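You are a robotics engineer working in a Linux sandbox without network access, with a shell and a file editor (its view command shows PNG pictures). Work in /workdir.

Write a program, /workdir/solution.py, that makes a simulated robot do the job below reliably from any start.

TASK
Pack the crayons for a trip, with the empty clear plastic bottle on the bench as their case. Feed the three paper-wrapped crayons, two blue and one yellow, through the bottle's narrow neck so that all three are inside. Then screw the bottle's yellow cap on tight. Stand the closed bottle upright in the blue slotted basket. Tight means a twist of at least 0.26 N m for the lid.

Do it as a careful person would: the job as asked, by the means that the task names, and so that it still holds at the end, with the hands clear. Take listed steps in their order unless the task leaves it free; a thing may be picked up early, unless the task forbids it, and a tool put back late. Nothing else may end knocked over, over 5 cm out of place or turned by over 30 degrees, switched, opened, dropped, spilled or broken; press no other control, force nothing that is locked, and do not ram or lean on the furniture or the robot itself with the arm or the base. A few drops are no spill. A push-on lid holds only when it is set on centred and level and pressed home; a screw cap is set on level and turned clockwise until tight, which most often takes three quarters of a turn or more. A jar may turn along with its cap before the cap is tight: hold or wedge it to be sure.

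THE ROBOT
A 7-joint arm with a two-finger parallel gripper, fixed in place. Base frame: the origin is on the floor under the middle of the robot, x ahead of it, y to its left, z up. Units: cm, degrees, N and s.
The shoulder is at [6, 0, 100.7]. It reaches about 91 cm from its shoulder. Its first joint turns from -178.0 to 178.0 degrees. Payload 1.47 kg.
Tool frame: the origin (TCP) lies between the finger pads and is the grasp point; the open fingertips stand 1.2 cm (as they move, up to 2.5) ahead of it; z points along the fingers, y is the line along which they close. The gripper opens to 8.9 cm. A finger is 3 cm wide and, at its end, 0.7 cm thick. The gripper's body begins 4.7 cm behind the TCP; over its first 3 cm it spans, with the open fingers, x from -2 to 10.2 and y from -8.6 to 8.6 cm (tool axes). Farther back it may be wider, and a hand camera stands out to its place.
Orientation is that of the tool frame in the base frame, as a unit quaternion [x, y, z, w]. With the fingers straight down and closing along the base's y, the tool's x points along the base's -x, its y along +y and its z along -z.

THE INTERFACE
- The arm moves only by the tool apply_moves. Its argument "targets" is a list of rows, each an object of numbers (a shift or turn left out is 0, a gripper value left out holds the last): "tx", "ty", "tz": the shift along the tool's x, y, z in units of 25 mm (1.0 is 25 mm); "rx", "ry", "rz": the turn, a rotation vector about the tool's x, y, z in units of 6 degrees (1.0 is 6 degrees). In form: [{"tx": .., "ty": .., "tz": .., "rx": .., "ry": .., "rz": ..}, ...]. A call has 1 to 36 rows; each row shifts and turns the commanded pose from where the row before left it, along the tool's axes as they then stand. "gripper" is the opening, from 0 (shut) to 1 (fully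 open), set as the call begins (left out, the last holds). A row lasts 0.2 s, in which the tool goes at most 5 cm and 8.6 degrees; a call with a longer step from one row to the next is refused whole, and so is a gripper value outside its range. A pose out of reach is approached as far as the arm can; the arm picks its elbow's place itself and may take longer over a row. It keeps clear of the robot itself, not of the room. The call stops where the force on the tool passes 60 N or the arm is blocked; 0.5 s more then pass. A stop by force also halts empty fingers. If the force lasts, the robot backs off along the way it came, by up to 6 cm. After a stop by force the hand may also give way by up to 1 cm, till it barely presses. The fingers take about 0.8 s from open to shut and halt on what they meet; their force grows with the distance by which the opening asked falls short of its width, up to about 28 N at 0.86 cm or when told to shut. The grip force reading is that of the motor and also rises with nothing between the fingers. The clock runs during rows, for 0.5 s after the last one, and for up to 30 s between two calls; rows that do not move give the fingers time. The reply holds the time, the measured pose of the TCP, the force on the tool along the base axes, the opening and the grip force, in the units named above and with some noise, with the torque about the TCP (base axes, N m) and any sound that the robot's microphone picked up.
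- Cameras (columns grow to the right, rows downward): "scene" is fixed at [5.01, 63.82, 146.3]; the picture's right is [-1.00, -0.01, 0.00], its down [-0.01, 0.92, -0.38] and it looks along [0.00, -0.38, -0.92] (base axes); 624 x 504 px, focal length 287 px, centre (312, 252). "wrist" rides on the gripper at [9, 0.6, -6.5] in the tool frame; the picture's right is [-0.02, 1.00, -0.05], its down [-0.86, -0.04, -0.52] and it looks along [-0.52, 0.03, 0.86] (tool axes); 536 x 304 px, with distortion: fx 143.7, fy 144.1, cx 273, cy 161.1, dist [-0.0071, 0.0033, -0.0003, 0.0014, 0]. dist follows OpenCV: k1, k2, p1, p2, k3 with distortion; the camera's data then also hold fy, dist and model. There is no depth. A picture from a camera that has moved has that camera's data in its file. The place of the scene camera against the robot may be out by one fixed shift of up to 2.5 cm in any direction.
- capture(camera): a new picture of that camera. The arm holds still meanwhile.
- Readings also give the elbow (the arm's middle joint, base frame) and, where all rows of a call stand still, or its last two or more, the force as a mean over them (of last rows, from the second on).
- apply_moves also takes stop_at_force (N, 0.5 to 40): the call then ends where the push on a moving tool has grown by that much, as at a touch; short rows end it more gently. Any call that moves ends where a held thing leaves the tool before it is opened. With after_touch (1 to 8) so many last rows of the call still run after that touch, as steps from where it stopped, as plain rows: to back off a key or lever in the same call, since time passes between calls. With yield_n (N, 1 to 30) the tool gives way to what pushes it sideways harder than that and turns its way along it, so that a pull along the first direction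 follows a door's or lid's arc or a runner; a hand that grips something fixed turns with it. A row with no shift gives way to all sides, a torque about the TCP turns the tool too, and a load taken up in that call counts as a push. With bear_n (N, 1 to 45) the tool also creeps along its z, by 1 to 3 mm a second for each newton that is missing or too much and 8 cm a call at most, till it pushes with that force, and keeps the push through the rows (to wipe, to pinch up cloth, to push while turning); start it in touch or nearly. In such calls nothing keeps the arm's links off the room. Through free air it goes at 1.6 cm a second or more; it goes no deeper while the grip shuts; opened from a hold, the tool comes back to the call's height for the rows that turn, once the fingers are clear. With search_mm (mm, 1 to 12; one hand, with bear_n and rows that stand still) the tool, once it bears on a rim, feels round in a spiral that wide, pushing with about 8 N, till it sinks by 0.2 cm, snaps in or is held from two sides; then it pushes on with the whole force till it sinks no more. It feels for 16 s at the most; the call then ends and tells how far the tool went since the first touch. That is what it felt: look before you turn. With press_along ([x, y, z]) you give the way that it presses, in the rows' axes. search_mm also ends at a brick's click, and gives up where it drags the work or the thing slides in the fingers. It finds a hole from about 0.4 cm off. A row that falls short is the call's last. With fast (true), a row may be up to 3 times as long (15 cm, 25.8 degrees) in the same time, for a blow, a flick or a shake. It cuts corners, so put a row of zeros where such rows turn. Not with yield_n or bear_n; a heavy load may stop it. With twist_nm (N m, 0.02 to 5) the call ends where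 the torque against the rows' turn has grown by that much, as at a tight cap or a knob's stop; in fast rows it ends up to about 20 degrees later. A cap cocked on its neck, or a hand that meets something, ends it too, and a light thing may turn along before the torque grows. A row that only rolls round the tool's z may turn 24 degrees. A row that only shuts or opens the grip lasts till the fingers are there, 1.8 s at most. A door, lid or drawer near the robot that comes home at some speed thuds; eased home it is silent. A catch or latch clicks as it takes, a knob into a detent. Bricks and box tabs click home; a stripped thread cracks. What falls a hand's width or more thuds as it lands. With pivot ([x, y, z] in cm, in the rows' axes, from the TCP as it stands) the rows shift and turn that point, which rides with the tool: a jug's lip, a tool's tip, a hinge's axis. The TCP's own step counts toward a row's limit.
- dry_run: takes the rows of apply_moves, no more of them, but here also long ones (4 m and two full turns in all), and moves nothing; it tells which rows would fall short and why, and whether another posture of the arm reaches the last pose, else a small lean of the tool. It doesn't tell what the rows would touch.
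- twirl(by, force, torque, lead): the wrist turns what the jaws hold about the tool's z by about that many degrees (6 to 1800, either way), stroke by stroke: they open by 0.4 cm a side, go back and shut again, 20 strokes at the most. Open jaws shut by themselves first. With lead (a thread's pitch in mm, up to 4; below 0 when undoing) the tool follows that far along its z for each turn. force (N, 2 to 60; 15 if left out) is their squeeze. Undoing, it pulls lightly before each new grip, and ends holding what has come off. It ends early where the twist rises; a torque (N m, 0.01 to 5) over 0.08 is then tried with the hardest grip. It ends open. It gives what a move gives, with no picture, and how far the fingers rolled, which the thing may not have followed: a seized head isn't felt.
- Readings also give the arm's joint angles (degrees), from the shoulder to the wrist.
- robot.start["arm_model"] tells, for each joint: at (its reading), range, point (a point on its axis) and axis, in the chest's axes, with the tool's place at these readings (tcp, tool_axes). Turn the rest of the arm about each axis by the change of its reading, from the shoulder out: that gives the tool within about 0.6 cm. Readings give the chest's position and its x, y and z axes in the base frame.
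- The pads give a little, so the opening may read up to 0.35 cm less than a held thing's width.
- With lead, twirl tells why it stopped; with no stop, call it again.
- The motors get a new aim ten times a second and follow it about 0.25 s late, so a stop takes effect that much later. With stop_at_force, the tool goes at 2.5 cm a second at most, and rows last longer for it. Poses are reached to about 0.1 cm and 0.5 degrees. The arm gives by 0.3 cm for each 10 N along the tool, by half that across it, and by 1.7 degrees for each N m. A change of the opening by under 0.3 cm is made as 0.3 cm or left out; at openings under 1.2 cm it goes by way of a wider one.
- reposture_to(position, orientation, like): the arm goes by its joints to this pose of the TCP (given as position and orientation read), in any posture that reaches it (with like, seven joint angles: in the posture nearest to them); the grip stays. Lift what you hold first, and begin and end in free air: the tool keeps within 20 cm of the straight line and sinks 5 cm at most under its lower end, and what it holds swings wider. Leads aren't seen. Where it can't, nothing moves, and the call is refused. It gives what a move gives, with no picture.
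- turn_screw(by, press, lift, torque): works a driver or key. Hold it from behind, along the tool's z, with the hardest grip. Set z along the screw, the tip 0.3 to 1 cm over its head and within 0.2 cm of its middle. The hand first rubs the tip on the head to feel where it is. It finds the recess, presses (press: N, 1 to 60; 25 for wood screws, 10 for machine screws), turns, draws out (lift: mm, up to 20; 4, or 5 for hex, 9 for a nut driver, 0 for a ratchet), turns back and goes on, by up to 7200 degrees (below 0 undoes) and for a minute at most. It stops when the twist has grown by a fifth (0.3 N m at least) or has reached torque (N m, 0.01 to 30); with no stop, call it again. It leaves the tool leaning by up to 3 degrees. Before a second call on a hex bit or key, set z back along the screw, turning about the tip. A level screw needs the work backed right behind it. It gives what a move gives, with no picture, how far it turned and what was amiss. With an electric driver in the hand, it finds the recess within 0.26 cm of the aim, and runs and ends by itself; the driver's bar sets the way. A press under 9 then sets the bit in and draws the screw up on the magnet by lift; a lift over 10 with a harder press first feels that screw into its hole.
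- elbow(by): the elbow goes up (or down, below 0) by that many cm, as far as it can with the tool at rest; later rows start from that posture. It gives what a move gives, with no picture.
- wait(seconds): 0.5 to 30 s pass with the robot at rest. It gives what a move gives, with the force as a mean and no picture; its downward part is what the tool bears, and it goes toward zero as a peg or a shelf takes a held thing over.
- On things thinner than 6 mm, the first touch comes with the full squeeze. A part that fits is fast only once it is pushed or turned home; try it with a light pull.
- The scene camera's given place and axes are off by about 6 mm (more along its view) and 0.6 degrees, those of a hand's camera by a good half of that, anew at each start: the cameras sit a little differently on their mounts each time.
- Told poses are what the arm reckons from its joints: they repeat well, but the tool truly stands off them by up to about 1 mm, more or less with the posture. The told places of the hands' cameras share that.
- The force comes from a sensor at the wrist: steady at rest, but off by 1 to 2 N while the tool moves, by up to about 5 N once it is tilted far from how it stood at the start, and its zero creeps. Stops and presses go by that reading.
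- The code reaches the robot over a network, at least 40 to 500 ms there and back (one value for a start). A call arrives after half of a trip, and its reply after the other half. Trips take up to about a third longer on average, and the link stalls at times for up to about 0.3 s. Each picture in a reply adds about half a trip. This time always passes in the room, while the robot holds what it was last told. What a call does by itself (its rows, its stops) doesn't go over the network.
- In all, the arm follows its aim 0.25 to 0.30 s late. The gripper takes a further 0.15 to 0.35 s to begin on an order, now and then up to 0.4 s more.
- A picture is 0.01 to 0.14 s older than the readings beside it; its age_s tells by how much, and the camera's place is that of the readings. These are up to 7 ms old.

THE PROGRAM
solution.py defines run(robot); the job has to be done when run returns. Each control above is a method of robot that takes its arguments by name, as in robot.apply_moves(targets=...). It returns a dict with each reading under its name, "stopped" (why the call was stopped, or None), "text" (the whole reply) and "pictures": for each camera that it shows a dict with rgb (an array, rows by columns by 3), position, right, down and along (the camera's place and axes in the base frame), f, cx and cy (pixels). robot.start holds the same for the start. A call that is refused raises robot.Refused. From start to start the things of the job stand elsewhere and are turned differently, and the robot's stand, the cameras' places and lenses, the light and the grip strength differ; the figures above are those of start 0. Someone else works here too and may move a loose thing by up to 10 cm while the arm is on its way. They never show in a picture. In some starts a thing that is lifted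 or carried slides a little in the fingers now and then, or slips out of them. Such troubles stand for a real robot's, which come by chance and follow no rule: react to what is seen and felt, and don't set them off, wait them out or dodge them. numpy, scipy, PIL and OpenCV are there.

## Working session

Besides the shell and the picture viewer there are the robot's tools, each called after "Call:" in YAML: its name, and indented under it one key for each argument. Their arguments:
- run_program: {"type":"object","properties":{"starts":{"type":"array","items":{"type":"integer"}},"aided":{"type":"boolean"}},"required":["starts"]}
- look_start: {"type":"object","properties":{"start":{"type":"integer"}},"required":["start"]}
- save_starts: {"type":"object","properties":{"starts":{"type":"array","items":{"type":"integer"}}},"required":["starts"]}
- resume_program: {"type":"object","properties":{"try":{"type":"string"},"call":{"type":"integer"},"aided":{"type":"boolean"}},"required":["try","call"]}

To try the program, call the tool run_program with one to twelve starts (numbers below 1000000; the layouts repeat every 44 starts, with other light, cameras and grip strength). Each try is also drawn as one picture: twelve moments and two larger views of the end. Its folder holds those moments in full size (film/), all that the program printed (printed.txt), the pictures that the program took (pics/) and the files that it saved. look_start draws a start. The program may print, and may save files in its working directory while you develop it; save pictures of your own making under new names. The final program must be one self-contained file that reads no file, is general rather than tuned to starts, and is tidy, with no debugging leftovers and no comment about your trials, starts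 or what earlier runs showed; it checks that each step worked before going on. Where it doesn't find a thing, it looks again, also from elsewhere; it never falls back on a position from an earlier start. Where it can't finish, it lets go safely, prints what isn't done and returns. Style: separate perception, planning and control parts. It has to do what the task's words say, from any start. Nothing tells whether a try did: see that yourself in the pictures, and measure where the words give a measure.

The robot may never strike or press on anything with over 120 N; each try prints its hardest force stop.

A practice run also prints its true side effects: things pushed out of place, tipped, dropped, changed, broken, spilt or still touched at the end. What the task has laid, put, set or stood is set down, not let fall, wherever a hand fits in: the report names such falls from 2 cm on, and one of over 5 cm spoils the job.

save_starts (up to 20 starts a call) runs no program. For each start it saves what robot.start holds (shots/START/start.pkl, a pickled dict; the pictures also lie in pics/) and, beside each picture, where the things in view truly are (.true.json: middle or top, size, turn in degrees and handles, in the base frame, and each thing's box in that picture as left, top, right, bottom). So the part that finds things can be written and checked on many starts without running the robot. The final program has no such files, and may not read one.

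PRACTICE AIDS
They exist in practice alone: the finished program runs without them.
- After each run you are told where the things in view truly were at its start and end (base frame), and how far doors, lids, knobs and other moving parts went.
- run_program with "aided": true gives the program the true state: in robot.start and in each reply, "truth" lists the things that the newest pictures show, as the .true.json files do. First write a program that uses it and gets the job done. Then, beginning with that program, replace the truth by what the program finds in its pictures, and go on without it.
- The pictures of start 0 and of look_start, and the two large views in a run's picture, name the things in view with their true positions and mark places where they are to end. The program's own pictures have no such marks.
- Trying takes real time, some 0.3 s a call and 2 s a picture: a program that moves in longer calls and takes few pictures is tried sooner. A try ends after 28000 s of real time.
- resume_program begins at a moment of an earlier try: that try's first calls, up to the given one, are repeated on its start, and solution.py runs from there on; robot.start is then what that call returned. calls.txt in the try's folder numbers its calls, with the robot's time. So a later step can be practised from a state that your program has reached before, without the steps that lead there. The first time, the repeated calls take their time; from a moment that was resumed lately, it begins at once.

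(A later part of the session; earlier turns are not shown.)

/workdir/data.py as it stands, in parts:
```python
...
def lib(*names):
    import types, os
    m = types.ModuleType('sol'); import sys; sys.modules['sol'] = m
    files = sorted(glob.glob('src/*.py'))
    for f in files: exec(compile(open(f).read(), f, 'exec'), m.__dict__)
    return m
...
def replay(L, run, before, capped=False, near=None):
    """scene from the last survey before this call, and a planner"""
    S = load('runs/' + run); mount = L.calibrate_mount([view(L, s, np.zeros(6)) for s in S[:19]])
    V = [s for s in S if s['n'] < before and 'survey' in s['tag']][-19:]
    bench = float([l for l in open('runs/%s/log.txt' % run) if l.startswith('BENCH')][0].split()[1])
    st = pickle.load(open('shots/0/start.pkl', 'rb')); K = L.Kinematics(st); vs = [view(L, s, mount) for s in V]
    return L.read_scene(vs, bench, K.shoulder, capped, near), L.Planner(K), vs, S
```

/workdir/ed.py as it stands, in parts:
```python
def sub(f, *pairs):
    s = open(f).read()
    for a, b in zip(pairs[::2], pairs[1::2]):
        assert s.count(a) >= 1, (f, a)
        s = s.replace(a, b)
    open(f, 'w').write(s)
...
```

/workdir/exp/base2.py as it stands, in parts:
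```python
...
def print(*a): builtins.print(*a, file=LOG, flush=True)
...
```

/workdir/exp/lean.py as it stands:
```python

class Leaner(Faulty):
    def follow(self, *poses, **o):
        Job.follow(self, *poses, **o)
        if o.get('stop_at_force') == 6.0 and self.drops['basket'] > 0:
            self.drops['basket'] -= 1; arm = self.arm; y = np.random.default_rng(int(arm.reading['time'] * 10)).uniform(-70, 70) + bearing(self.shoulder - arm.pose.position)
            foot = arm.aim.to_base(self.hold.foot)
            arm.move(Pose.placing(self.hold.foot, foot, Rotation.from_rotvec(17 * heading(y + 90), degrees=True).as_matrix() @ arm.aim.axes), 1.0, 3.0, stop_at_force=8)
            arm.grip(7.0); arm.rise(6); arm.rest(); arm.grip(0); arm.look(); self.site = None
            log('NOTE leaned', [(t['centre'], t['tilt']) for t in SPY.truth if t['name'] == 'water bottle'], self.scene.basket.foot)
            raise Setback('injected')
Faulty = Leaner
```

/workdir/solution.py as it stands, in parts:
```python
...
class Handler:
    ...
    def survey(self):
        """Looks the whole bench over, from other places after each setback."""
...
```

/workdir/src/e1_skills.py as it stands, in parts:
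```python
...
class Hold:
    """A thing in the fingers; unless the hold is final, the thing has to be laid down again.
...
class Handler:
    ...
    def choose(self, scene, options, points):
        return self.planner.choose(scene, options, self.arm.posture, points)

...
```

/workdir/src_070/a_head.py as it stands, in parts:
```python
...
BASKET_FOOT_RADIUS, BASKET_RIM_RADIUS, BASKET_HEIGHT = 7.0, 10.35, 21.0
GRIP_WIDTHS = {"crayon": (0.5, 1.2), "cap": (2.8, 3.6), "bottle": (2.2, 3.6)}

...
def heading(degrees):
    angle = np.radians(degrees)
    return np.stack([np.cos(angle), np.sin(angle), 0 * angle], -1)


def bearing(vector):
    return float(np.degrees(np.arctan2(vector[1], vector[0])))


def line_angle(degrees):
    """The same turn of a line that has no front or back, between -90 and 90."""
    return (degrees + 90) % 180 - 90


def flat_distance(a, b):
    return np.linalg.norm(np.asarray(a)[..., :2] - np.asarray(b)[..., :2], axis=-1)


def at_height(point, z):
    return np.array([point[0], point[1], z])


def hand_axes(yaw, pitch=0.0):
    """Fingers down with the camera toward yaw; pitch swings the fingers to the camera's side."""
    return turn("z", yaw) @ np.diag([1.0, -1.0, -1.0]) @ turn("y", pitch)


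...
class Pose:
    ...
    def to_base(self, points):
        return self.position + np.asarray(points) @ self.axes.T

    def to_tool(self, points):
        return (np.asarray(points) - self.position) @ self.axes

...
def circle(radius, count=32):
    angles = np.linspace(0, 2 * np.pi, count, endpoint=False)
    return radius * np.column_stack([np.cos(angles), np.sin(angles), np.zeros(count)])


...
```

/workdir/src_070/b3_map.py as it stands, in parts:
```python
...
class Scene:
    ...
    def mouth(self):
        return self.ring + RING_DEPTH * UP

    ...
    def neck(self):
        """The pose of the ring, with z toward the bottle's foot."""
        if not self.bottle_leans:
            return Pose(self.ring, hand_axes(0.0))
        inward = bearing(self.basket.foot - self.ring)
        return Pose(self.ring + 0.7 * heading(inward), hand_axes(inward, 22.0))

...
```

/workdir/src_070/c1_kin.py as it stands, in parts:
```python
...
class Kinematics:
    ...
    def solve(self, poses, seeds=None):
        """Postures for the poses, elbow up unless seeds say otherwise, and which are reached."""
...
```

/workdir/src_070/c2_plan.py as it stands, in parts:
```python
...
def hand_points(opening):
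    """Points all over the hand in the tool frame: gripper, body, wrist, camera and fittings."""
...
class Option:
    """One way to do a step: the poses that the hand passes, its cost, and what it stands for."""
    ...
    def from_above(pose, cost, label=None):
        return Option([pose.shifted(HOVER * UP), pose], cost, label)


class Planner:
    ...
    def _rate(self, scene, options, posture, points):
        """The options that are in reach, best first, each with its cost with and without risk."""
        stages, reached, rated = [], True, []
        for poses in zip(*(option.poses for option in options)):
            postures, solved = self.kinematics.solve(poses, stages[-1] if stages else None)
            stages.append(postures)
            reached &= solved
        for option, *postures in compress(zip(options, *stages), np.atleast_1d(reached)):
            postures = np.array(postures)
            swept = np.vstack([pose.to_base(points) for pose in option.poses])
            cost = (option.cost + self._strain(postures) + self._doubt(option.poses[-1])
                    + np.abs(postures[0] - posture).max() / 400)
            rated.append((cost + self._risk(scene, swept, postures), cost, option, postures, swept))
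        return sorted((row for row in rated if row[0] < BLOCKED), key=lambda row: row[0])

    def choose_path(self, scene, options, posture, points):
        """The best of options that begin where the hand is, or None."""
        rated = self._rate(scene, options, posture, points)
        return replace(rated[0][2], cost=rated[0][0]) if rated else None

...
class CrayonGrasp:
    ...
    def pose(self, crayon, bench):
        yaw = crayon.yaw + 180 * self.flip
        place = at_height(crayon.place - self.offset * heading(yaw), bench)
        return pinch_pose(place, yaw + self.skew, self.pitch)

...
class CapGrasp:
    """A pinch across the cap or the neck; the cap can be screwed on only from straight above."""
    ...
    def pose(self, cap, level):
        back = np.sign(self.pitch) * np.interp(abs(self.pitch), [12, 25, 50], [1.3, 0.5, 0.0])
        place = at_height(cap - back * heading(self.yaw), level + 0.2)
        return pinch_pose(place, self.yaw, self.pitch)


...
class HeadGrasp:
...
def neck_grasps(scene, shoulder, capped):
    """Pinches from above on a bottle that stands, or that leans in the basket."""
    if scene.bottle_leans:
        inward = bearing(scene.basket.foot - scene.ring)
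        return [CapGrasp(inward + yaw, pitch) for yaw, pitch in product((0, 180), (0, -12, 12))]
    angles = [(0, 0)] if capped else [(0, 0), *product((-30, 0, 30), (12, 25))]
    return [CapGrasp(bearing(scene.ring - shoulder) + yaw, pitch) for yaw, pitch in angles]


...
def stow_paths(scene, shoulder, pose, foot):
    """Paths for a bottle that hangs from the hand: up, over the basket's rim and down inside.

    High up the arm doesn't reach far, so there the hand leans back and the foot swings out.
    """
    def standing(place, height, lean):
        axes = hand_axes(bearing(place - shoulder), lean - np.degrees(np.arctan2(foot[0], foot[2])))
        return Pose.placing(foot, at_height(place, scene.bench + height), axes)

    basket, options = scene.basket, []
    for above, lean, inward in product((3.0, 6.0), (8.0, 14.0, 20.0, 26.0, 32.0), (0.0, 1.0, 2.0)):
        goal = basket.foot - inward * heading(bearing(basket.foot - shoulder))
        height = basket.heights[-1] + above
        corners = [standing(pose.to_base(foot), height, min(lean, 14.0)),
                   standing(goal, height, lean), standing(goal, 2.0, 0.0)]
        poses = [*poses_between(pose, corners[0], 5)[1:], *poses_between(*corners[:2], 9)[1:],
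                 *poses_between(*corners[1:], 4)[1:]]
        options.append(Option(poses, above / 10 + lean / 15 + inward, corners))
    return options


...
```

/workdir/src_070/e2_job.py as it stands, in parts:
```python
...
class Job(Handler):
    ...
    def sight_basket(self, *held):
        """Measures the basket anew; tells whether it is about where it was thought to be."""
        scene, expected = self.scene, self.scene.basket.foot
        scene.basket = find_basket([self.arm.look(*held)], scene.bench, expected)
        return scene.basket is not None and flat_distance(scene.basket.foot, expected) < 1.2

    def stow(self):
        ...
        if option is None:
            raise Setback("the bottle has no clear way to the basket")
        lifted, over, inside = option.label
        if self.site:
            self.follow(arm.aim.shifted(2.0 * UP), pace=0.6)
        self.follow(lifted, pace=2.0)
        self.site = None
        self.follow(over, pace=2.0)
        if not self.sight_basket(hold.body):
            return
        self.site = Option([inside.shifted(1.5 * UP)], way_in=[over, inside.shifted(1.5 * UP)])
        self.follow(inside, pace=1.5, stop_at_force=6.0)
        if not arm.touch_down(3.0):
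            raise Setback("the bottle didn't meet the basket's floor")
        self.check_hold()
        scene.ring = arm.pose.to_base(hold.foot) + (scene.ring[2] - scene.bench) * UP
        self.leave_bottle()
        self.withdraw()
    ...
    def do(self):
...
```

```bash
cd /workdir && sed -n '325,375p' runs/074_start1013/log.txt | sed 's/>move//; s/  */ /g' | cut -c1-190
```

```text
479 822.1 follow>rise [ 53. 37.86 104.17] F [ 0. 0. -0.4] Mz 0.0 op 6.99 stops so far: 1
480 823.3 stow>stow>follow>rest [ 53. 37.84 104.14] F [-0.1 0. -0.7] Mz -0.01 op 6.99 stops so far: 1
481 825.6 stow>stow>follow>grip [ 53. 37.84 104.14] F [-0.2 0. -0.7] Mz -0.01 op 0.0 stops so far: 1
482 shot 118 stow>stow>follow>look 
NOTE leaned [([54.7, 38.9, 86.6], 19)] [58.86 39.77 75.35]
SETBACK injected | None
483 shot 119 look 
484 829.7 recover>rise [ 53.02 37.82 108.1 ] F [ 0.1 -0.2 -0.9] Mz 0.0 op 0.0 stops so far: 1
SCENE 75.35 [58.61 39.77] ring [51.51 38.22 95.31] cap None [(26.0, 27.2, 138, 'b', 0.58), (73.2, 71.5, 272, 'y', 0.56), (85.2, 24.9, 72, 'b', 0.56), (72.9, -16.0, 229, 'y', 0.56)]
PLAN ['approach', 'go_over_bottle'] CapGrasp(yaw=12.324157874905845, pitch=0) 0.11
524 875.1 pick_bottle>go_over_bottle>approach>grip [ 66.85 -11.91 108.04] F [ 0.3 0. -1. ] Mz -0.01 op 5.59 stops so far: 1
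525 877.7 approach>go_to>swing_to>swing [ 51.66 38.18 107.57] F [-0.1 -0.4 -0.6] Mz -0.01 op 5.59 q[39 26 1 63 0 90 27] stops so far: 1
526 880.9 follow><genexpr> [ 51.53 38.21 103.41] F [-0.2 -0.5 -0.5] Mz -0.01 op 5.59 stops so far: 1
527 shot 139 go_over_bottle>sight_bottle>look 
RING [51.54 38.25 95.31]
528 882.5 take_bottle>settle [ 52.19 38.43 100.52] F [-0.7 0.2 -0.7] Mz -0.02 op 5.59 stops so far: 1
529 883.5 take_bottle>settle [ 52.28 38.38 100.52] F [-0.2 0.1 -0.8] Mz -0.01 op 5.59 stops so far: 1
530 886.6 take_bottle>touch_down [52.26 38.35 97.03] F [-0.2 -0.1 -0.7] Mz -0.01 op 5.59 stops so far: 1
531 888.6 pick_bottle>take_bottle>take>grip [52.26 38.36 97.03] F [-0.2 -0.2 -0.8] Mz -0.01 op 3.07 stops so far: 1
SETBACK the bottle has no clear way to the basket | None
532 shot 140 look HELD lid [-0.88 -0.02 0.62] tilt 19
SETBACK the bottle has no clear way to the basket | None
533 shot 141 look HELD lid [-0.88 -0.02 0.62] tilt 19
PLAN ['carry_to_free_spot', 'lay_down'] None None
PLAN ['carry_to', 'carry_to_free_spot'] None None
SETBACK the hand has no clear way to a free spot | None
534 shot 142 look HELD lid [-0.88 -0.02 0.62] tilt 19
PLAN ['carry_to_free_spot', 'lay_down'] None None
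PLAN ['carry_to', 'carry_to_free_spot'] None None
SETBACK the hand has no clear way to a free spot | None
535 shot 143 look HELD lid [-0.88 -0.02 0.72] tilt 19
PLAN ['carry_to_free_spot', 'lay_down'] None None
PLAN ['carry_to', 'carry_to_free_spot'] None None
SETBACK the hand has no clear way to a free spot | None
536 shot 144 look HELD lid [-0.88 -0.02 0.72] tilt 19
PLAN ['carry_to_free_spot', 'lay_down'] None None
PLAN ['carry_to', 'carry_to_free_spot'] None None
SETBACK the hand has no clear way to a free spot | None
537 shot 145 look HELD lid [-0.88 -0.02 0.72] tilt 19
PLAN ['carry_to_free_spot', 'lay_down'] None None
PLAN ['carry_to', 'carry_to_free_spot'] None None
SETBACK the hand has no clear way to a free spot | None
538 shot 146 look HELD lid [-0.88 -0.02 0.72] tilt 19
PLAN ['carry_to_free_spot', 'lay_down'] None None
PLAN ['carry_to', 'carry_to_free_spot'] None None
539 900.3 lower_to_bench>touch_down [52.26 38.38 97.03] F [-0.4 -0.1 -0.3] Mz -0.01 op 3.07 stops so far: 1 | stopped in row 3: the force on the tool changed by as much as was asked; the com
540 901.6 let_go>release>grip [52.26 38.38 97.02] F [-0.3 0. -1. ] Mz -0.01 op 3.48 stops so far: 1
541 903.2 let_go>release>grip [52.26 38.38 97.03] F [-0.3 0. -0.8] Mz -0.01 op 4.59 stops so far: 1
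542 905.9 let_go>rise [ 52.29 38.41 106.98] F [-0.1 0.1 -0.9] Mz -0.02 op 4.59 stops so far: 1
543 906.8 let_go>withdraw [ 51.56 38.23 107.48] F [-0.2 -0.3 -0.9] Mz -0.01 op 4.59 stops so far: 1
END [] True 0.38 False 10
```

```bash
cd /workdir && sed -n '387,440p' runs/074_start1052/log.txt | sed 's/>move//; s/  */ /g' | cut -c1-170
```

```text
642 1043.7 stow>stow>follow>grip [ 56.19 -8.87 103.88] F [-0.1 -0.9 0.5] Mz 0.03 op 0.0 
643 shot 184 stow>stow>follow>look 
NOTE leaned [([57.9, -9.6, 86.3], 19)] [ 60.81 -13.14 75.09]
SETBACK injected | None
644 shot 185 look 
645 1047.6 recover>rise [ 56.2 -8.87 107.87] F [-0.4 -1. 0.8] Mz 0.04 op 0.0 
SCENE 75.09 [ 60.62 -12.81] ring [55.8 -7.36 95.04] cap None [(28.3, 95.2, 243, 'y', 0.55), (16.4, 112.9, 174, 'b', 0.55), (33.6, 21.6, 267, 'b', 0.55), (15.1, 62.8, 84, 
PLAN ['approach', 'go_over_bottle'] CapGrasp(yaw=-48.52275480475258, pitch=0) 0.1
685 1093.0 pick_bottle>go_over_bottle>approach>grip [ 66.84 -11.85 108. ] F [-0.1 -1.2 0.6] Mz 0.1 op 5.59 
686 1094.7 approach>go_to>swing_to>swing [ 55.78 -7.38 107.31] F [-0.4 -0.9 0.8] Mz 0.0 op 5.59 q[-6 4 -2 93 0 81 39] 
687 1097.0 follow><genexpr> [ 55.79 -7.41 103.08] F [-0.2 -0.4 0.9] Mz 0.01 op 5.59 
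688 shot 205 go_over_bottle>sight_bottle>look 
RING [55.71 -7.3 95.04]
689 1098.6 take_bottle>settle [ 56.18 -7.84 100.24] F [-0.2 -0.6 0.9] Mz 0.01 op 5.59 
690 1099.5 take_bottle>settle [ 56.18 -7.84 100.19] F [ 0. -0.3 1. ] Mz 0.0 op 5.59 
691 1102.6 take_bottle>touch_down [56.14 -7.82 96.71] F [-0.3 -0.4 0.9] Mz 0.01 op 5.59 
692 1104.6 pick_bottle>take_bottle>take>grip [56.13 -7.82 96.74] F [-0.2 -0.3 1.1] Mz 0.02 op 3.13 
693 1106.5 follow><genexpr> [56.15 -7.85 98.75] F [-0.1 -0.6 0.5] Mz 0.0 op 3.13 
694 1109.6 follow><genexpr> [ 55.92 -12.26 120. ] F [-0.2 -0.5 0.6] Mz 0.0 op 3.13 
695 1110.5 follow><genexpr> [ 55.54 -11.66 119.98] F [-0.1 -0.4 0.4] Mz 0.0 op 3.13 
696 shot 206 stow>stow>sight_basket>look HELD lid [-0.89 0.06 0.58] tilt 13
697 1120.3 follow><genexpr> [ 60.6 -12.86 98.73] F [-0.3 -0.1 0.8] Mz 0.0 op 3.13 
698 1123.7 stow>touch_down [ 60.59 -12.81 96.86] F [-0.3 -0.4 1.3] Mz -0.02 op 3.13 stopped in row 14: the force on the tool changed by as much as was asked; the commande
699 1124.6 leave_bottle>rise [ 60.59 -12.81 96.85] F [-0.5 -0.3 3.2] Mz -0.02 op 3.13 
700 1126.2 stow>leave_bottle>release>grip [ 60.59 -12.82 96.74] F [-0.4 -0.2 1.1] Mz -0.01 op 3.52 
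701 1127.5 stow>leave_bottle>release>grip [ 60.6 -12.82 96.74] F [-0.3 -0.2 1.1] Mz -0.01 op 4.32 
702 1131.6 leave_bottle>rise [ 60.61 -12.79 100.16] F [-0.1 -0.2 0.9] Mz 0.0 op 4.32 
703 1133.1 stow>stow>leave_bottle>grip [ 60.6 -12.78 100.14] F [-0.1 -0.2 0.9] Mz 0.0 op 0.0 
704 1134.7 stow>withdraw [ 58.06 -12.26 109.49] F [-0.4 -0.1 0.9] Mz 0.0 op 0.0 out of reach, approached as far as the arm can: row 4 (row 4: the arm is stretched; short 
705 1136.6 stow>stow>stow>grip [ 58.05 -12.24 109.5 ] F [-0.4 -0.2 1.1] Mz -0.01 op 8.88 
706 shot 207 stow>sight_bottle>look REL 1
NOTE bottle moved [ 59.2 -12. 95.27]
707 shot 208 stow>stow>sight_basket>look REL 1
END [] True 0.38 True 6
cpu 56.02
```

```bash
cd /workdir && cat exp/skip.py; echo -----; cat exp/drop.py | head -50; echo -----; cat exp/faults.py | head -60; cat ed.py build.py
```

```text
def _run(robot):
    job = Job(robot); job.unpacked = []; job.do()
-----

class Dropper(Job):
    """practice only: lets things fall to get states for the recovery"""
    def slip(self, thing):
        if self.drops[thing] <= 0: return
        self.drops[thing] -= 1
        arm = self.arm; rng = np.random.default_rng(int(arm.reading['time'] * 10))
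        arm.rise(rng.uniform(6, 18), 2.0)
        side = heading(bearing(self.shoulder - arm.pose.position) + rng.uniform(-100, 100)) * rng.choice([0, 3, 6])
        arm.move(arm.aim.shifted(7 * UP + side), 2.0, gripper=(arm.opening + 0.6) / FULL_OPENING)
        arm.grip(0)
        arm.look()
        log('NOTE dropped', thing, [(t['centre'], t['tilt']) for t in SPY.truth if t['name'] == {'cap': 'lid', 'bottle': 'water bottle'}[thing]])
        raise Setback('injected')
    def set_cap_on(self): self.slip('cap'); super().set_cap_on()
    def stow(self): self.slip('bottle'); super().stow()
-----

class Faulty(Dropper):
    upturned = False
    def turn_cap_over(self):
        self.drops['cap'] = 0
        return super().turn_cap_over()
    def topple(self, key):
        if self.drops[key] <= 0: return
        self.drops[key] -= 1
        arm, scene = self.arm, self.scene; rng = np.random.default_rng(int(arm.reading['time'] * 10))
        yaws = rng.permutation(YAWS)
        def room(y):
            return min(max([0, *scene.bare[flat_distance(scene.bare, scene.ring + d * heading(y)) < 1, 3]]) for d in (14, 20))
        y = max(yaws, key=lambda y: min(room(y), 4))
        arm.rise(2.0)
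        foot = arm.aim.to_base(self.hold.foot)
        arm.move(Pose.placing(self.hold.foot, foot, Rotation.from_rotvec(24 * heading(y + 90), degrees=True).as_matrix() @ arm.aim.axes), 1.0, 3.0)
        arm.grip(8.0); arm.rise(4); arm.rest(); arm.grip(0); arm.look(); self.site = None
        log('NOTE toppled', [(t['centre'], t['tilt']) for t in SPY.truth if t['name'] == 'water bottle'])
        raise Setback('injected')
    def stow(self): self.topple('capped'); super().stow()
    def pick_cap(self):
        if self.drops['open'] > 0:
            self.pick_bottle()
            if self.hold: self.topple('open')
            return
        super().pick_cap()
    def follow(self, *poses, **o):
        if o.get('stop_at_force') == 6.0 and self.drops['basket'] > 0:
            self.drops['basket'] -= 1; arm = self.arm
            arm.grip(6.0); arm.rest(); arm.grip(0); arm.look(); self.site = None
            log('NOTE into basket', [(t['centre'], t['tilt']) for t in SPY.truth if t['name'] == 'water bottle'], self.scene.basket.foot)
            raise Setback('injected')
        super().follow(*poses, **o)
MOST_SETBACKS = 9
def _run(robot):
    job = Faulty(robot); k = int(robot.start['pictures']['wrist']['f'] * 1000) % 3
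    job.drops = {'cap': 3, 'bottle': 0, 'open': k == 0, 'capped': k > 0, 'basket': 1}
    job.do()
def sub(f, *pairs):
    s = open(f).read()
    for a, b in zip(pairs[::2], pairs[1::2]):
        assert s.count(a) >= 1, (f, a)
        s = s.replace(a, b)
    open(f, 'w').write(s)
def cut(f, a, b, new):
    s = open(f).read(); i = s.index(a); j = s.index(b, i + 1) if b else len(s)
    open(f, 'w').write(s[:i] + new + s[j:])
import sys, glob
open('solution.py','w').write((''.join(open(f).read() for f in sorted(glob.glob('src/*.py')) + sys.argv[1:])).rstrip('\n') + '\n')
```

```bash
cd /workdir && cat > tmp/lean_plan.py <<'EOF'
import sys; sys.path.insert(0, '.')
from data import *
L = lib()
for run, n in (('074_start1013', 524), ('074_start1020', 9999), ('074_start1052', 685)):
    scene, P, vs, S = replay(L, run, n, True)
    sh = P.kinematics.shoulder; post = np.array([-6, 4, -2, 93, 0, 81, 39.])
    print(run, scene.basket.foot, L.flat_distance(scene.basket.foot, sh))
    for a in range(0, 360, 45):
        scene.ring = L.at_height(scene.basket.foot + 7.2 * L.heading(L.bearing(scene.basket.foot - sh) + a), scene.bench + L.RING_HEIGHT)
        gs = L.neck_grasps(scene, sh, True)
        opts = [L.Option.from_above(g.pose(scene.ring, scene.mouth[2]), g.cost, g) for g in gs]
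        o = P.choose(L.replace(scene, ring=None, basket=None), opts, post, L.hand_points(L.BOTTLE_OPENING))
        if o is None: print('  ', a, 'no grasp'); continue
        g = o.label; neck = scene.neck; pose = g.pose(neck.position, scene.ring[2] - 1.0)
        foot = (scene.ring[2] - scene.bench) * L.UP
        body = np.vstack([foot + L.circle(L.BOTTLE_RADIUS, 10) - z * L.UP for z in (0, 4, 8, 12, 16)])
        h = L.Hold('bottle', True, 3.1, pose.axes, pose.to_tool(neck.to_base(foot)) * [1, 0, 1], pose.to_tool(neck.to_base(body)))
        paths = L.stow_paths(scene, sh, pose, h.foot)
        r = P.choose_path(L.replace(scene, ring=None, basket=None), paths, o.posture, h.points)
        reach = [P.kinematics.solve(p.poses)[1].all() for p in paths]
        print('  ', a, round(L.line_angle((g.yaw - L.bearing(scene.ring - sh)) / 2) * 2), g.pitch, round(float(o.cost), 1), 'foot', h.foot, 'path', r and round(float(r.cost), 1), 'in reach', sum(reach))
EOF
python3 tmp/lean_plan.py
```

```text
074_start1013 [58.69 39.79 75.38] 66.03224370386029
   0 no grasp
   45 no grasp
   90 -96 0 2.2 foot [ 7.48 -0.   20.21] path None in reach 0
   135 -50 0 0.1 foot [ 7.48 -0.   20.21] path None in reach 0
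   180 0 0 0.1 foot [ 7.48  0.   20.21] path None in reach 0
   225 50 0 0.2 foot [ 7.48 -0.   20.21] path None in reach 0
   270 -84 0 2.2 foot [-7.48  0.   20.21] path 0.9 in reach 30
   315 no grasp
074_start1020 [64.11 -6.33 75.06] 58.46992578506333
   0 0 0 1.0 foot [-7.48 -0.   20.21] path 11.0 in reach 30
   45 40 0 0.5 foot [-7.48 -0.   20.21] path 11.0 in reach 30
   90 -97 0 5.6 foot [ 7.48  0.   20.21] path None in reach 0
   135 -50 0 9.1 foot [ 7.48 -0.   20.21] path None in reach 0
   180 0 0 8.4 foot [ 7.48 -0.   20.21] path None in reach 0
   225 50 0 8.1 foot [ 7.48  0.   20.21] path None in reach 0
   270 -83 0 0.8 foot [-7.48 -0.   20.21] path 10.8 in reach 30
   315 -40 0 0.4 foot [-7.48  0.   20.21] path 11.0 in reach 30
074_start1052 [ 60.61 -12.84  75.09] 56.11089414357541
   0 0 0 0.2 foot [-7.48  0.   20.21] path 0.9 in reach 30
   45 40 0 0.2 foot [-7.48 -0.   20.21] path 0.9 in reach 30
   90 -97 0 0.1 foot [ 7.48  0.   20.21] path 1.6 in reach 12
   135 -51 0 0.0 foot [ 7.48  0.   20.21] path 2.1 in reach 12
   180 0 0 0.1 foot [ 7.48 -0.   20.21] path 2.5 in reach 12
   225 51 0 0.2 foot [ 7.48  0.   20.21] path 2.1 in reach 12
   270 -83 0 0.1 foot [-7.48 -0.   20.21] path 0.9 in reach 30
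   315 -40 0 0.1 foot [-7.48 -0.   20.21] path 0.9 in reach 30
```

```bash
cd /workdir && cp -r src src_074 && python3 - <<'EOF'
from ed import *
sub('src/c2_plan.py',
'''        return [CapGrasp(inward + yaw, pitch) for yaw, pitch in product((0, 180), (0, -12, 12))]
''',
'''        return [CapGrasp(inward, BOTTLE_LEAN), *(CapGrasp(inward + 180, pitch) for pitch in (0, 12))]
''',
'''    basket, options = scene.basket, []
    for above, lean, inward''',
'''    basket, options = scene.basket, []
    hurdle = 0.0 if scene.bottle_in_basket else basket.heights[-1]
    for above, lean, inward''',
'''        height = basket.heights[-1] + above
        corners = [standing(pose.to_base(foot), height, min(lean, 14.0)),
                   standing(goal, height, lean), standing(goal, 2.0, 0.0)]''',
'''        corners = [standing(pose.to_base(foot), hurdle + above, min(lean, 14.0)),
                   standing(goal, hurdle + above, lean), standing(goal, 2.0, 0.0)]''')
sub('src/b3_map.py', 'hand_axes(inward, 22.0)', 'hand_axes(inward, BOTTLE_LEAN)')
sub('src/a_head.py', '''GRIP_WIDTHS =''', '''BOTTLE_LEAN = 22.0  # How far the bottle leans if it rests against the basket's wall.
GRIP_WIDTHS =''')
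EOF
python3 tmp/lean_plan.py; grep -n "def find_basket" -A42 src/b2_find.py
```

```text
074_start1013 [58.69 39.79 75.38] 66.03224370386029
   0 no grasp
   45 no grasp
   90 84 0 2.4 foot [-7.48  0.   20.21] path 0.9 in reach 30
   135 130 0 0.4 foot [-7.48  0.   20.21] path 0.9 in reach 30
   180 0 22.0 4.5 foot [-0.57  0.   21.97] path 0.9 in reach 30
   225 -130 0 0.2 foot [-7.48  0.   20.21] path 0.9 in reach 30
   270 -84 0 2.2 foot [-7.48  0.   20.21] path 0.9 in reach 30
   315 no grasp
074_start1020 [64.11 -6.33 75.06] 58.46992578506333
   0 0 0 1.0 foot [-7.48 -0.   20.21] path 11.1 in reach 30
   45 40 0 0.5 foot [-7.48 -0.   20.21] path 11.1 in reach 30
   90 83 0 5.7 foot [-7.48  0.   20.21] path 11.0 in reach 30
   135 130 0 9.5 foot [-7.48  0.   20.21] path 11.0 in reach 30
   180 0 22.0 12.9 foot [-0.57  0.   21.97] path 11.0 in reach 30
   225 -130 0 8.1 foot [-7.48 -0.   20.21] path 11.0 in reach 30
   270 -83 0 0.8 foot [-7.48 -0.   20.21] path 11.0 in reach 30
   315 -40 0 0.4 foot [-7.48  0.   20.21] path 11.1 in reach 30
074_start1052 [ 60.61 -12.84  75.09] 56.11089414357541
   0 0 0 0.2 foot [-7.48  0.   20.21] path 1.0 in reach 30
   45 40 0 0.2 foot [-7.48 -0.   20.21] path 0.9 in reach 30
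   90 83 0 0.3 foot [-7.48 -0.   20.21] path 0.9 in reach 30
   135 129 0 0.4 foot [-7.48 -0.   20.21] path 0.9 in reach 30
   180 0 22.0 4.5 foot [-0.57 -0.   21.97] path 0.9 in reach 30
   225 -129 0 0.2 foot [-7.48 -0.   20.21] path 0.9 in reach 30
   270 -83 0 0.1 foot [-7.48 -0.   20.21] path 0.9 in reach 30
   315 -40 0 0.1 foot [-7.48 -0.   20.21] path 0.9 in reach 30
294:def find_basket(views, bench, near=None):
295-    """The cone whose outline best covers the blue of the views, or None."""
296-    blues = []
297-    for view in views:
298-        _, yellowness, greenness = np.moveaxis(np.nan_to_num(view.colour), -1, 0)
299-        blue = ramp(cv2.blur(np.minimum(-yellowness, greenness + 0.03), (3, 3)), 0.07, 0.17)
300-        blues.append(np.where(view.hand, np.nan, ndimage.grey_closing(blue, 7) - 0.5))
301-    if near is None:
302-        grid = square(120.0, 1.5) + (bench + 0.8 * BASKET_HEIGHT) * UP
303-        votes = np.nansum([view.sample(blue, grid) for view, blue in zip(views, blues)], 0)
304-        near = grid.reshape(-1, 3)[ndimage.uniform_filter(votes, 9).argmax()]
305-    sums = [np.nan_to_num(blue).astype(np.float32).ravel() for blue in blues]
306-
307-    def cover(guess):
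308-        masks = [basket_at(guess, bench, guess[2] / 20).mask(view).ravel() for view in views]
309-        return [np.array([mask @ weights for mask, weights in zip(masks, image)]).sum()
310-                for image in (sums, map(np.abs, sums))]
311-
312-    first = np.array([near[0], near[1], 20.0])
313-    best = optimize.minimize(lambda guess: -cover(guess)[0], first, method="Nelder-Mead", options={
314-        "initial_simplex": np.vstack([first, first + 2 * np.eye(3)]), "xatol": 0.15, "fatol": 50}).x
315-    gain, area = cover(best)
316-    if gain < 0.6 * area or area < 1000 or abs(best[2] / 20 - 1) > 0.2:
317-        return None
318-    return basket_at(best, bench, max(best[2] / 20, 1.0))
319-
320-
321-def agree(one, other):
322-    """Whether two sightings from different places can be of the same thing."""
323-    return (flat_distance(one.place, other.place) < 2.2 and one.colour == other.colour
324-            and abs(line_angle(one.yaw - other.yaw)) < 8)
325-
326-
327-def merge(sightings):
328-    """Joins what several views show into one sighting each, where their rays cross."""
329-    groups = []
330-    for seen in sorted(sightings, key=lambda seen: -seen.score):
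331-        matching = [group for group in groups if agree(seen, group[0])
332-                    and all(np.any(seen.eye != member.eye) for member in group)]
333-        if matching:
334-            min(matching, key=lambda group: flat_distance(seen.place, group[0].place)).append(seen)
335-        else:
336-            groups.append([seen])
```

```bash
cd /workdir && python3 - <<'EOF'
from ed import *
sub('src/e2_job.py', '''        if not self.sight_basket(hold.body):
''', '''        if not (scene.bottle_in_basket or self.sight_basket(hold.body)):
''')
sub('src/c2_plan.py', '''        return [CapGrasp(inward, BOTTLE_LEAN), *(CapGrasp(inward + 180, pitch) for pitch in (0, 12))]
''', '''        return [CapGrasp(inward + yaw, pitch)
                for yaw, pitch in ((0, BOTTLE_LEAN), (180, 0), (180, 12))]
''')
EOF
cat > exp/lean_only.py <<'EOF'

def _run(robot):
    job = Leaner(robot); job.unpacked = []; job.next_crayon = lambda: None
    job.drops = {'cap': 0, 'bottle': 0, 'open': 0, 'capped': 0, 'basket': 2}
    job.do()
EOF
python3 build.py exp/dev.py exp/hooks.py exp/drop.py exp/faults.py exp/lean.py exp/lean_only.py && python3 -c "import ast;ast.parse(open('solution.py').read())"
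```

```text
(no output)
```

Call:
run_program:
  starts: [1013,1020,1043,1045,1052,1030]
  aided: true

```text
start 1013: the program ran to its end; ended at 690 s after 537 calls; force stops 0; side effects: none; picture: runs/075_start1013/film.png
truly, at the start (base frame, cm): crayon middle [16.5, 40.0, 75.7], turned 126.0 degrees; bottle top [38.1, 34.0, 75.7], turned 140.0 degrees; crayon middle [4.9, 55.4, 75.7], turned -87.0 degrees; crayon middle [39.2, 46.1, 75.7], turned 13.0 degrees; water bottle middle [38.1, 34.0, 86.0], turned 140.0 degrees; green basket's bag middle [24.2, 83.1, 89.2]; green basket's bag drawstring middle [24.3, 83.9, 89.5]; lid middle [40.4, 41.6, 76.0], turned 19.0 degrees
truly, at the end (base frame, cm): crayon middle [16.5, 40.0, 75.7], turned 126.0 degrees; bottle top [58.5, 39.1, 76.9], turned -26.0 degrees; crayon middle [4.9, 55.4, 75.7], turned -87.0 degrees; crayon middle [39.2, 46.1, 75.7], turned 13.0 degrees; water bottle middle [56.4, 36.4, 86.6], turned -26.0 degrees; light switch rocker middle [79.0, -51.1, 118.6], turned to 7.0 degrees (shut -7.0, open 7.0)
truly, parts that move: light switch rocker turns from -7 (shut) to 7 (open) degrees: 7 at the start, 7 to 7 on the way, 7 at the end
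Trying again: injected.
Trying again: neither the bottle nor its cap is to be seen.
Trying again: neither the bottle nor its cap is to be seen.
Trying again: neither the bottle nor its cap is to be seen.
Trying again: neither the bottle nor its cap is to be seen.
Trying again: neither the bottle nor its cap is to be seen.
Trying again: neither the bottle nor its cap is to be seen.
Trying again: neither the bottle nor its cap is to be seen.
Trying again: neither the bottle nor its cap is to be seen.
Giving up: neither the bottle nor its cap is to be seen.
Not done: the closed bottle isn't seen to stand in the basket.

start 1020: the program ran to its end; ended at 782 s after 522 calls; force stops 0; side effects: none; picture: runs/075_start1020/film.png
truly, at the start (base frame, cm): crayon middle [37.4, 61.0, 75.5], turned 144.0 degrees; bottle top [40.1, 18.7, 75.5], turned -78.0 degrees; crayon middle [37.3, 36.2, 75.5], turned 133.0 degrees; crayon middle [57.1, 33.3, 75.5], turned 76.0 degrees; water bottle middle [40.1, 18.7, 85.7], turned -78.0 degrees; waste basket middle [65.1, -5.0, 85.6], turned 1.0 degrees; lid middle [50.2, 4.0, 75.7], turned -45.0 degrees
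truly, at the end (base frame, cm): crayon middle [37.4, 61.0, 75.5], turned 144.0 degrees; bottle top [64.4, -5.2, 76.6], turned -11.0 degrees; crayon middle [37.3, 36.2, 75.5], turned 133.0 degrees; crayon middle [57.1, 33.3, 75.5], turned 76.0 degrees; water bottle middle [61.0, -5.1, 86.3], turned -11.0 degrees; blue waste basket top [65.1, -5.0, 75.5], turned 1.0 degrees; lid middle [57.6, -5.1, 96.1], turned -98.0 degrees; waste basket middle [65.1, -5.0, 85.6], turned 1.0 degrees; paper ball middle [74.4, -22.2, 76.9], turned -45.0 degrees; orange peel middle [86.3, -20.0, 75.6], turned 147.0 degrees; paper ball middle [85.3, 3.1, 77.6], turned 7.0 degrees; kitchen roll middle [100.4, -14.9, 86.4], turned 18.0 degrees; lid middle [100.2, -1.9, 86.7], turned 33.0 degrees; paper ball middle [65.4, 14.9, 77.2], turned -103.0 degrees; orange peel middle [80.8, 12.4, 75.7], turned -5.0 degrees; juice box middle [100.2, -1.9, 81.0], turned 33.0 degrees
Trying again: injected.
Trying again: neither the bottle nor its cap is to be seen.
Trying again: neither the bottle nor its cap is to be seen.
Trying again: neither the bottle nor its cap is to be seen.
Trying again: neither the bottle nor its cap is to be seen.
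Trying again: neither the bottle nor its cap is to be seen.
Trying again: neither the bottle nor its cap is to be seen.
Trying again: neither the bottle nor its cap is to be seen.
Trying again: neither the bottle nor its cap is to be seen.
Giving up: neither the bottle nor its cap is to be seen.
Not done: the closed bottle isn't seen to stand in the basket.

start 1043: the program ran to its end; ended at 503 s after 375 calls; force stops 0; side effects: none; picture: runs/075_start1043/film.png
truly, at the start (base frame, cm): crayon middle [32.2, 42.8, 75.8], turned 53.0 degrees; bottle top [22.9, 36.4, 75.8], turned 139.0 degrees; crayon middle [5.2, 57.6, 75.8], turned -13.0 degrees; crayon middle [14.0, 61.4, 75.8], turned -39.0 degrees; water bottle middle [22.9, 36.4, 86.0], turned 139.0 degrees
truly, at the end (base frame, cm): crayon middle [32.2, 42.8, 75.8], turned 53.0 degrees; bottle top [57.0, 33.0, 76.2], turned -145.0 degrees; crayon middle [5.2, 57.6, 75.8], turned -13.0 degrees; crayon middle [14.0, 61.4, 75.8], turned -39.0 degrees; water bottle middle [57.0, 33.0, 86.4], turned -145.0 degrees; lid middle [57.0, 33.0, 96.8], turned -32.0 degrees; waste basket middle [57.6, 33.1, 85.9], turned 52.0 degrees; paper ball middle [50.3, 50.0, 77.5], turned -62.0 degrees; paper ball middle [76.0, 23.3, 77.4], turned 29.0 degrees; orange peel middle [84.3, 30.0, 76.0], turned -175.0 degrees; orange peel middle [57.3, 60.2, 76.1], turned 79.0 degrees; paper ball middle [78.5, 56.7, 77.9], turned -28.0 degrees; kitchen roll middle [93.2, 44.0, 87.4], turned 29.0 degrees; outer folded bag strip middle [45.8, 64.8, 76.6], its own corners [[33.8, 62.7, 75.4], [41.5, 53.4, 75.4], [49.7, 60.3, 75.5], [42.1, 69.5, 75.5]], 37% lying open; bin bag roll middle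 [47.4, 66.1, 77.3], turned -50.0 degrees; inner folded bag strip middle [47.3, 66.1, 77.0], its own corners [[42.1, 69.5, 75.5], [49.8, 60.3, 75.5], [51.4, 61.7, 75.5], [43.8, 70.9, 75.5]], 15% lying open
Trying again: injected.
Trying again: neither the bottle nor its cap is to be seen.
Trying again: injected.
Trying again: neither the bottle nor its cap is to be seen.
Trying again: neither the bottle nor its cap is to be seen.
Done; the cap took a twist of at least 0.46 N m.

start 1045: the program ran to its end; ended at 820 s after 639 calls; force stops 0; side effects: none; picture: runs/075_start1045/film.png
truly, at the start (base frame, cm): crayon middle [25.3, 34.7, 77.1], turned -51.0 degrees; bottle top [45.1, 23.2, 77.1], turned -147.0 degrees; crayon middle [31.5, 38.1, 77.1], turned 112.0 degrees; crayon middle [10.6, 49.3, 77.1], turned -156.0 degrees; water bottle middle [45.1, 23.2, 87.4], turned -147.0 degrees
truly, at the end (base frame, cm): crayon middle [25.3, 34.7, 77.1], turned -51.0 degrees; crayon middle [31.5, 38.1, 77.1], turned 112.0 degrees; crayon middle [10.6, 49.3, 77.1], turned -156.0 degrees; water bottle middle [54.0, 32.4, 87.9], turned -148.0 degrees
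truly, parts that move: spray bottle trigger turns from 0 (shut) to 20 (open) degrees: -0 at the start, -0 to -0 on the way, -0 at the end
Trying again: injected.
Trying again: neither the bottle nor its cap is to be seen.
Trying again: neither the bottle nor its cap is to be seen.
Trying again: neither the bottle nor its cap is to be seen.
Trying again: neither the bottle nor its cap is to be seen.
Trying again: neither the bottle nor its cap is to be seen.
Trying again: neither the bottle nor its cap is to be seen.
Trying again: neither the bottle nor its cap is to be seen.
Trying again: neither the bottle nor its cap is to be seen.
Giving up: neither the bottle nor its cap is to be seen.
Not done: the closed bottle isn't seen to stand in the basket.

start 1052: the program ran to its end; ended at 662 s after 531 calls; force stops 0; side effects: none; picture: runs/075_start1052/film.png
truly, at the start (base frame, cm): crayon middle [40.3, 24.3, 75.5], turned -129.0 degrees; bottle top [50.1, 32.4, 75.5], turned 66.0 degrees; crayon middle [38.8, 51.8, 75.5], turned 75.0 degrees; crayon middle [44.8, 14.1, 75.5], turned 166.0 degrees; water bottle middle [50.1, 32.4, 85.8], turned 66.0 degrees
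truly, at the end (base frame, cm): crayon middle [40.3, 24.3, 75.5], turned -129.0 degrees; bottle top [59.9, -11.0, 76.7], turned -145.0 degrees; crayon middle [38.8, 51.8, 75.5], turned 75.0 degrees; crayon middle [44.8, 14.1, 75.5], turned 166.0 degrees; water bottle middle [58.3, -8.0, 86.3], turned -145.0 degrees; lid middle [56.6, -5.0, 96.1], turned -153.0 degrees; waste basket middle [60.1, -11.6, 85.6], turned -20.0 degrees; paper ball middle [69.0, -25.4, 77.2], turned -75.0 degrees; lid middle [93.9, -13.4, 86.7], turned 53.0 degrees; paper ball middle [80.3, -5.3, 77.4], turned -76.0 degrees; paper ball middle [67.0, 6.6, 77.5], turned -31.0 degrees; kitchen roll middle [92.6, -27.7, 87.4], turned 18.0 degrees; orange peel middle [71.8, -31.6, 75.8], turned 166.0 degrees; orange peel middle [79.4, 5.0, 75.8], turned 0.0 degrees; juice box middle [93.9, -13.4, 81.0], turned 53.0 degrees; paper cup middle [90.4, 6.6, 80.7], turned 40.0 degrees
Trying again: injected.
Trying again: neither the bottle nor its cap is to be seen.
Trying again: neither the bottle nor its cap is to be seen.
Trying again: neither the bottle nor its cap is to be seen.
Trying again: neither the bottle nor its cap is to be seen.
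Trying again: neither the bottle nor its cap is to be seen.
Trying again: neither the bottle nor its cap is to be seen.
Trying again: neither the bottle nor its cap is to be seen.
Trying again: neither the bottle nor its cap is to be seen.
Giving up: neither the bottle nor its cap is to be seen.
Not done: the closed bottle isn't seen to stand in the basket.

start 1030: the program ran to its end; ended at 641 s after 497 calls; force stops 0; side effects: none; picture: runs/075_start1030/film.png
truly, at the start (base frame, cm): crayon middle [48.0, 32.7, 76.0], turned 136.0 degrees; bottle top [34.2, 25.8, 76.0], turned 16.0 degrees; crayon middle [39.5, 14.0, 76.0], turned 173.0 degrees; crayon middle [43.6, 53.7, 76.0], turned -144.0 degrees; water bottle middle [34.2, 25.8, 86.3], turned 16.0 degrees
truly, at the end (base frame, cm): crayon middle [48.0, 32.7, 76.0], turned 136.0 degrees; bottle top [60.3, -6.1, 77.2], turned -102.0 degrees; crayon middle [39.5, 14.0, 76.0], turned 173.0 degrees; crayon middle [43.6, 53.7, 76.0], turned -144.0 degrees; water bottle middle [57.0, -6.8, 86.8], turned -102.0 degrees; blue waste basket top [60.8, -5.6, 76.0], turned 3.0 degrees; lid middle [53.8, -7.6, 96.6], turned -27.0 degrees; waste basket middle [60.8, -5.6, 86.1], turned 3.0 degrees; paper ball middle [61.7, -20.1, 77.7], turned 26.0 degrees; orange peel middle [75.9, -17.7, 76.2], turned 136.0 degrees; kitchen roll middle [101.2, -16.3, 87.8], turned -47.0 degrees; paper ball middle [62.2, 14.9, 77.7], turned -67.0 degrees; paper ball middle [91.2, 3.7, 78.0], turned -11.0 degrees; lid middle [102.5, 3.1, 87.2], turned 47.0 degrees; orange peel middle [77.1, 16.7, 76.3], turned 10.0 degrees; paper cup middle [90.6, 14.2, 81.0], turned 0.0 degrees
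truly, parts that move: spray bottle trigger turns from 0 (shut) to 20 (open) degrees: -0 at the start, -0 to -0 on the way, -0 at the end
Trying again: injected.
Trying again: neither the bottle nor its cap is to be seen.
Trying again: neither the bottle nor its cap is to be seen.
Trying again: neither the bottle nor its cap is to be seen.
Trying again: neither the bottle nor its cap is to be seen.
Trying again: neither the bottle nor its cap is to be seen.
Trying again: neither the bottle nor its cap is to be seen.
Trying again: neither the bottle nor its cap is to be seen.
Trying again: neither the bottle nor its cap is to be seen.
Giving up: neither the bottle nor its cap is to be seen.
Not done: the closed bottle isn't seen to stand in the basket.
```

```bash
cd /workdir && cat > exp/lean_only.py <<'EOF'

def _run(robot):
    job = Leaner(robot); job.unpacked = []; job.next_crayon = lambda: None
    job.drops = {'cap': 0, 'bottle': 0, 'open': 0, 'capped': 0, 'basket': 2}
    job.survey(); job.felt_bench = job.scene.bench
    job.do()
EOF
python3 build.py exp/dev.py exp/hooks.py exp/drop.py exp/faults.py exp/lean.py exp/lean_only.py && python3 -c "import ast;ast.parse(open('solution.py').read())"
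```

```text
(no output)
```

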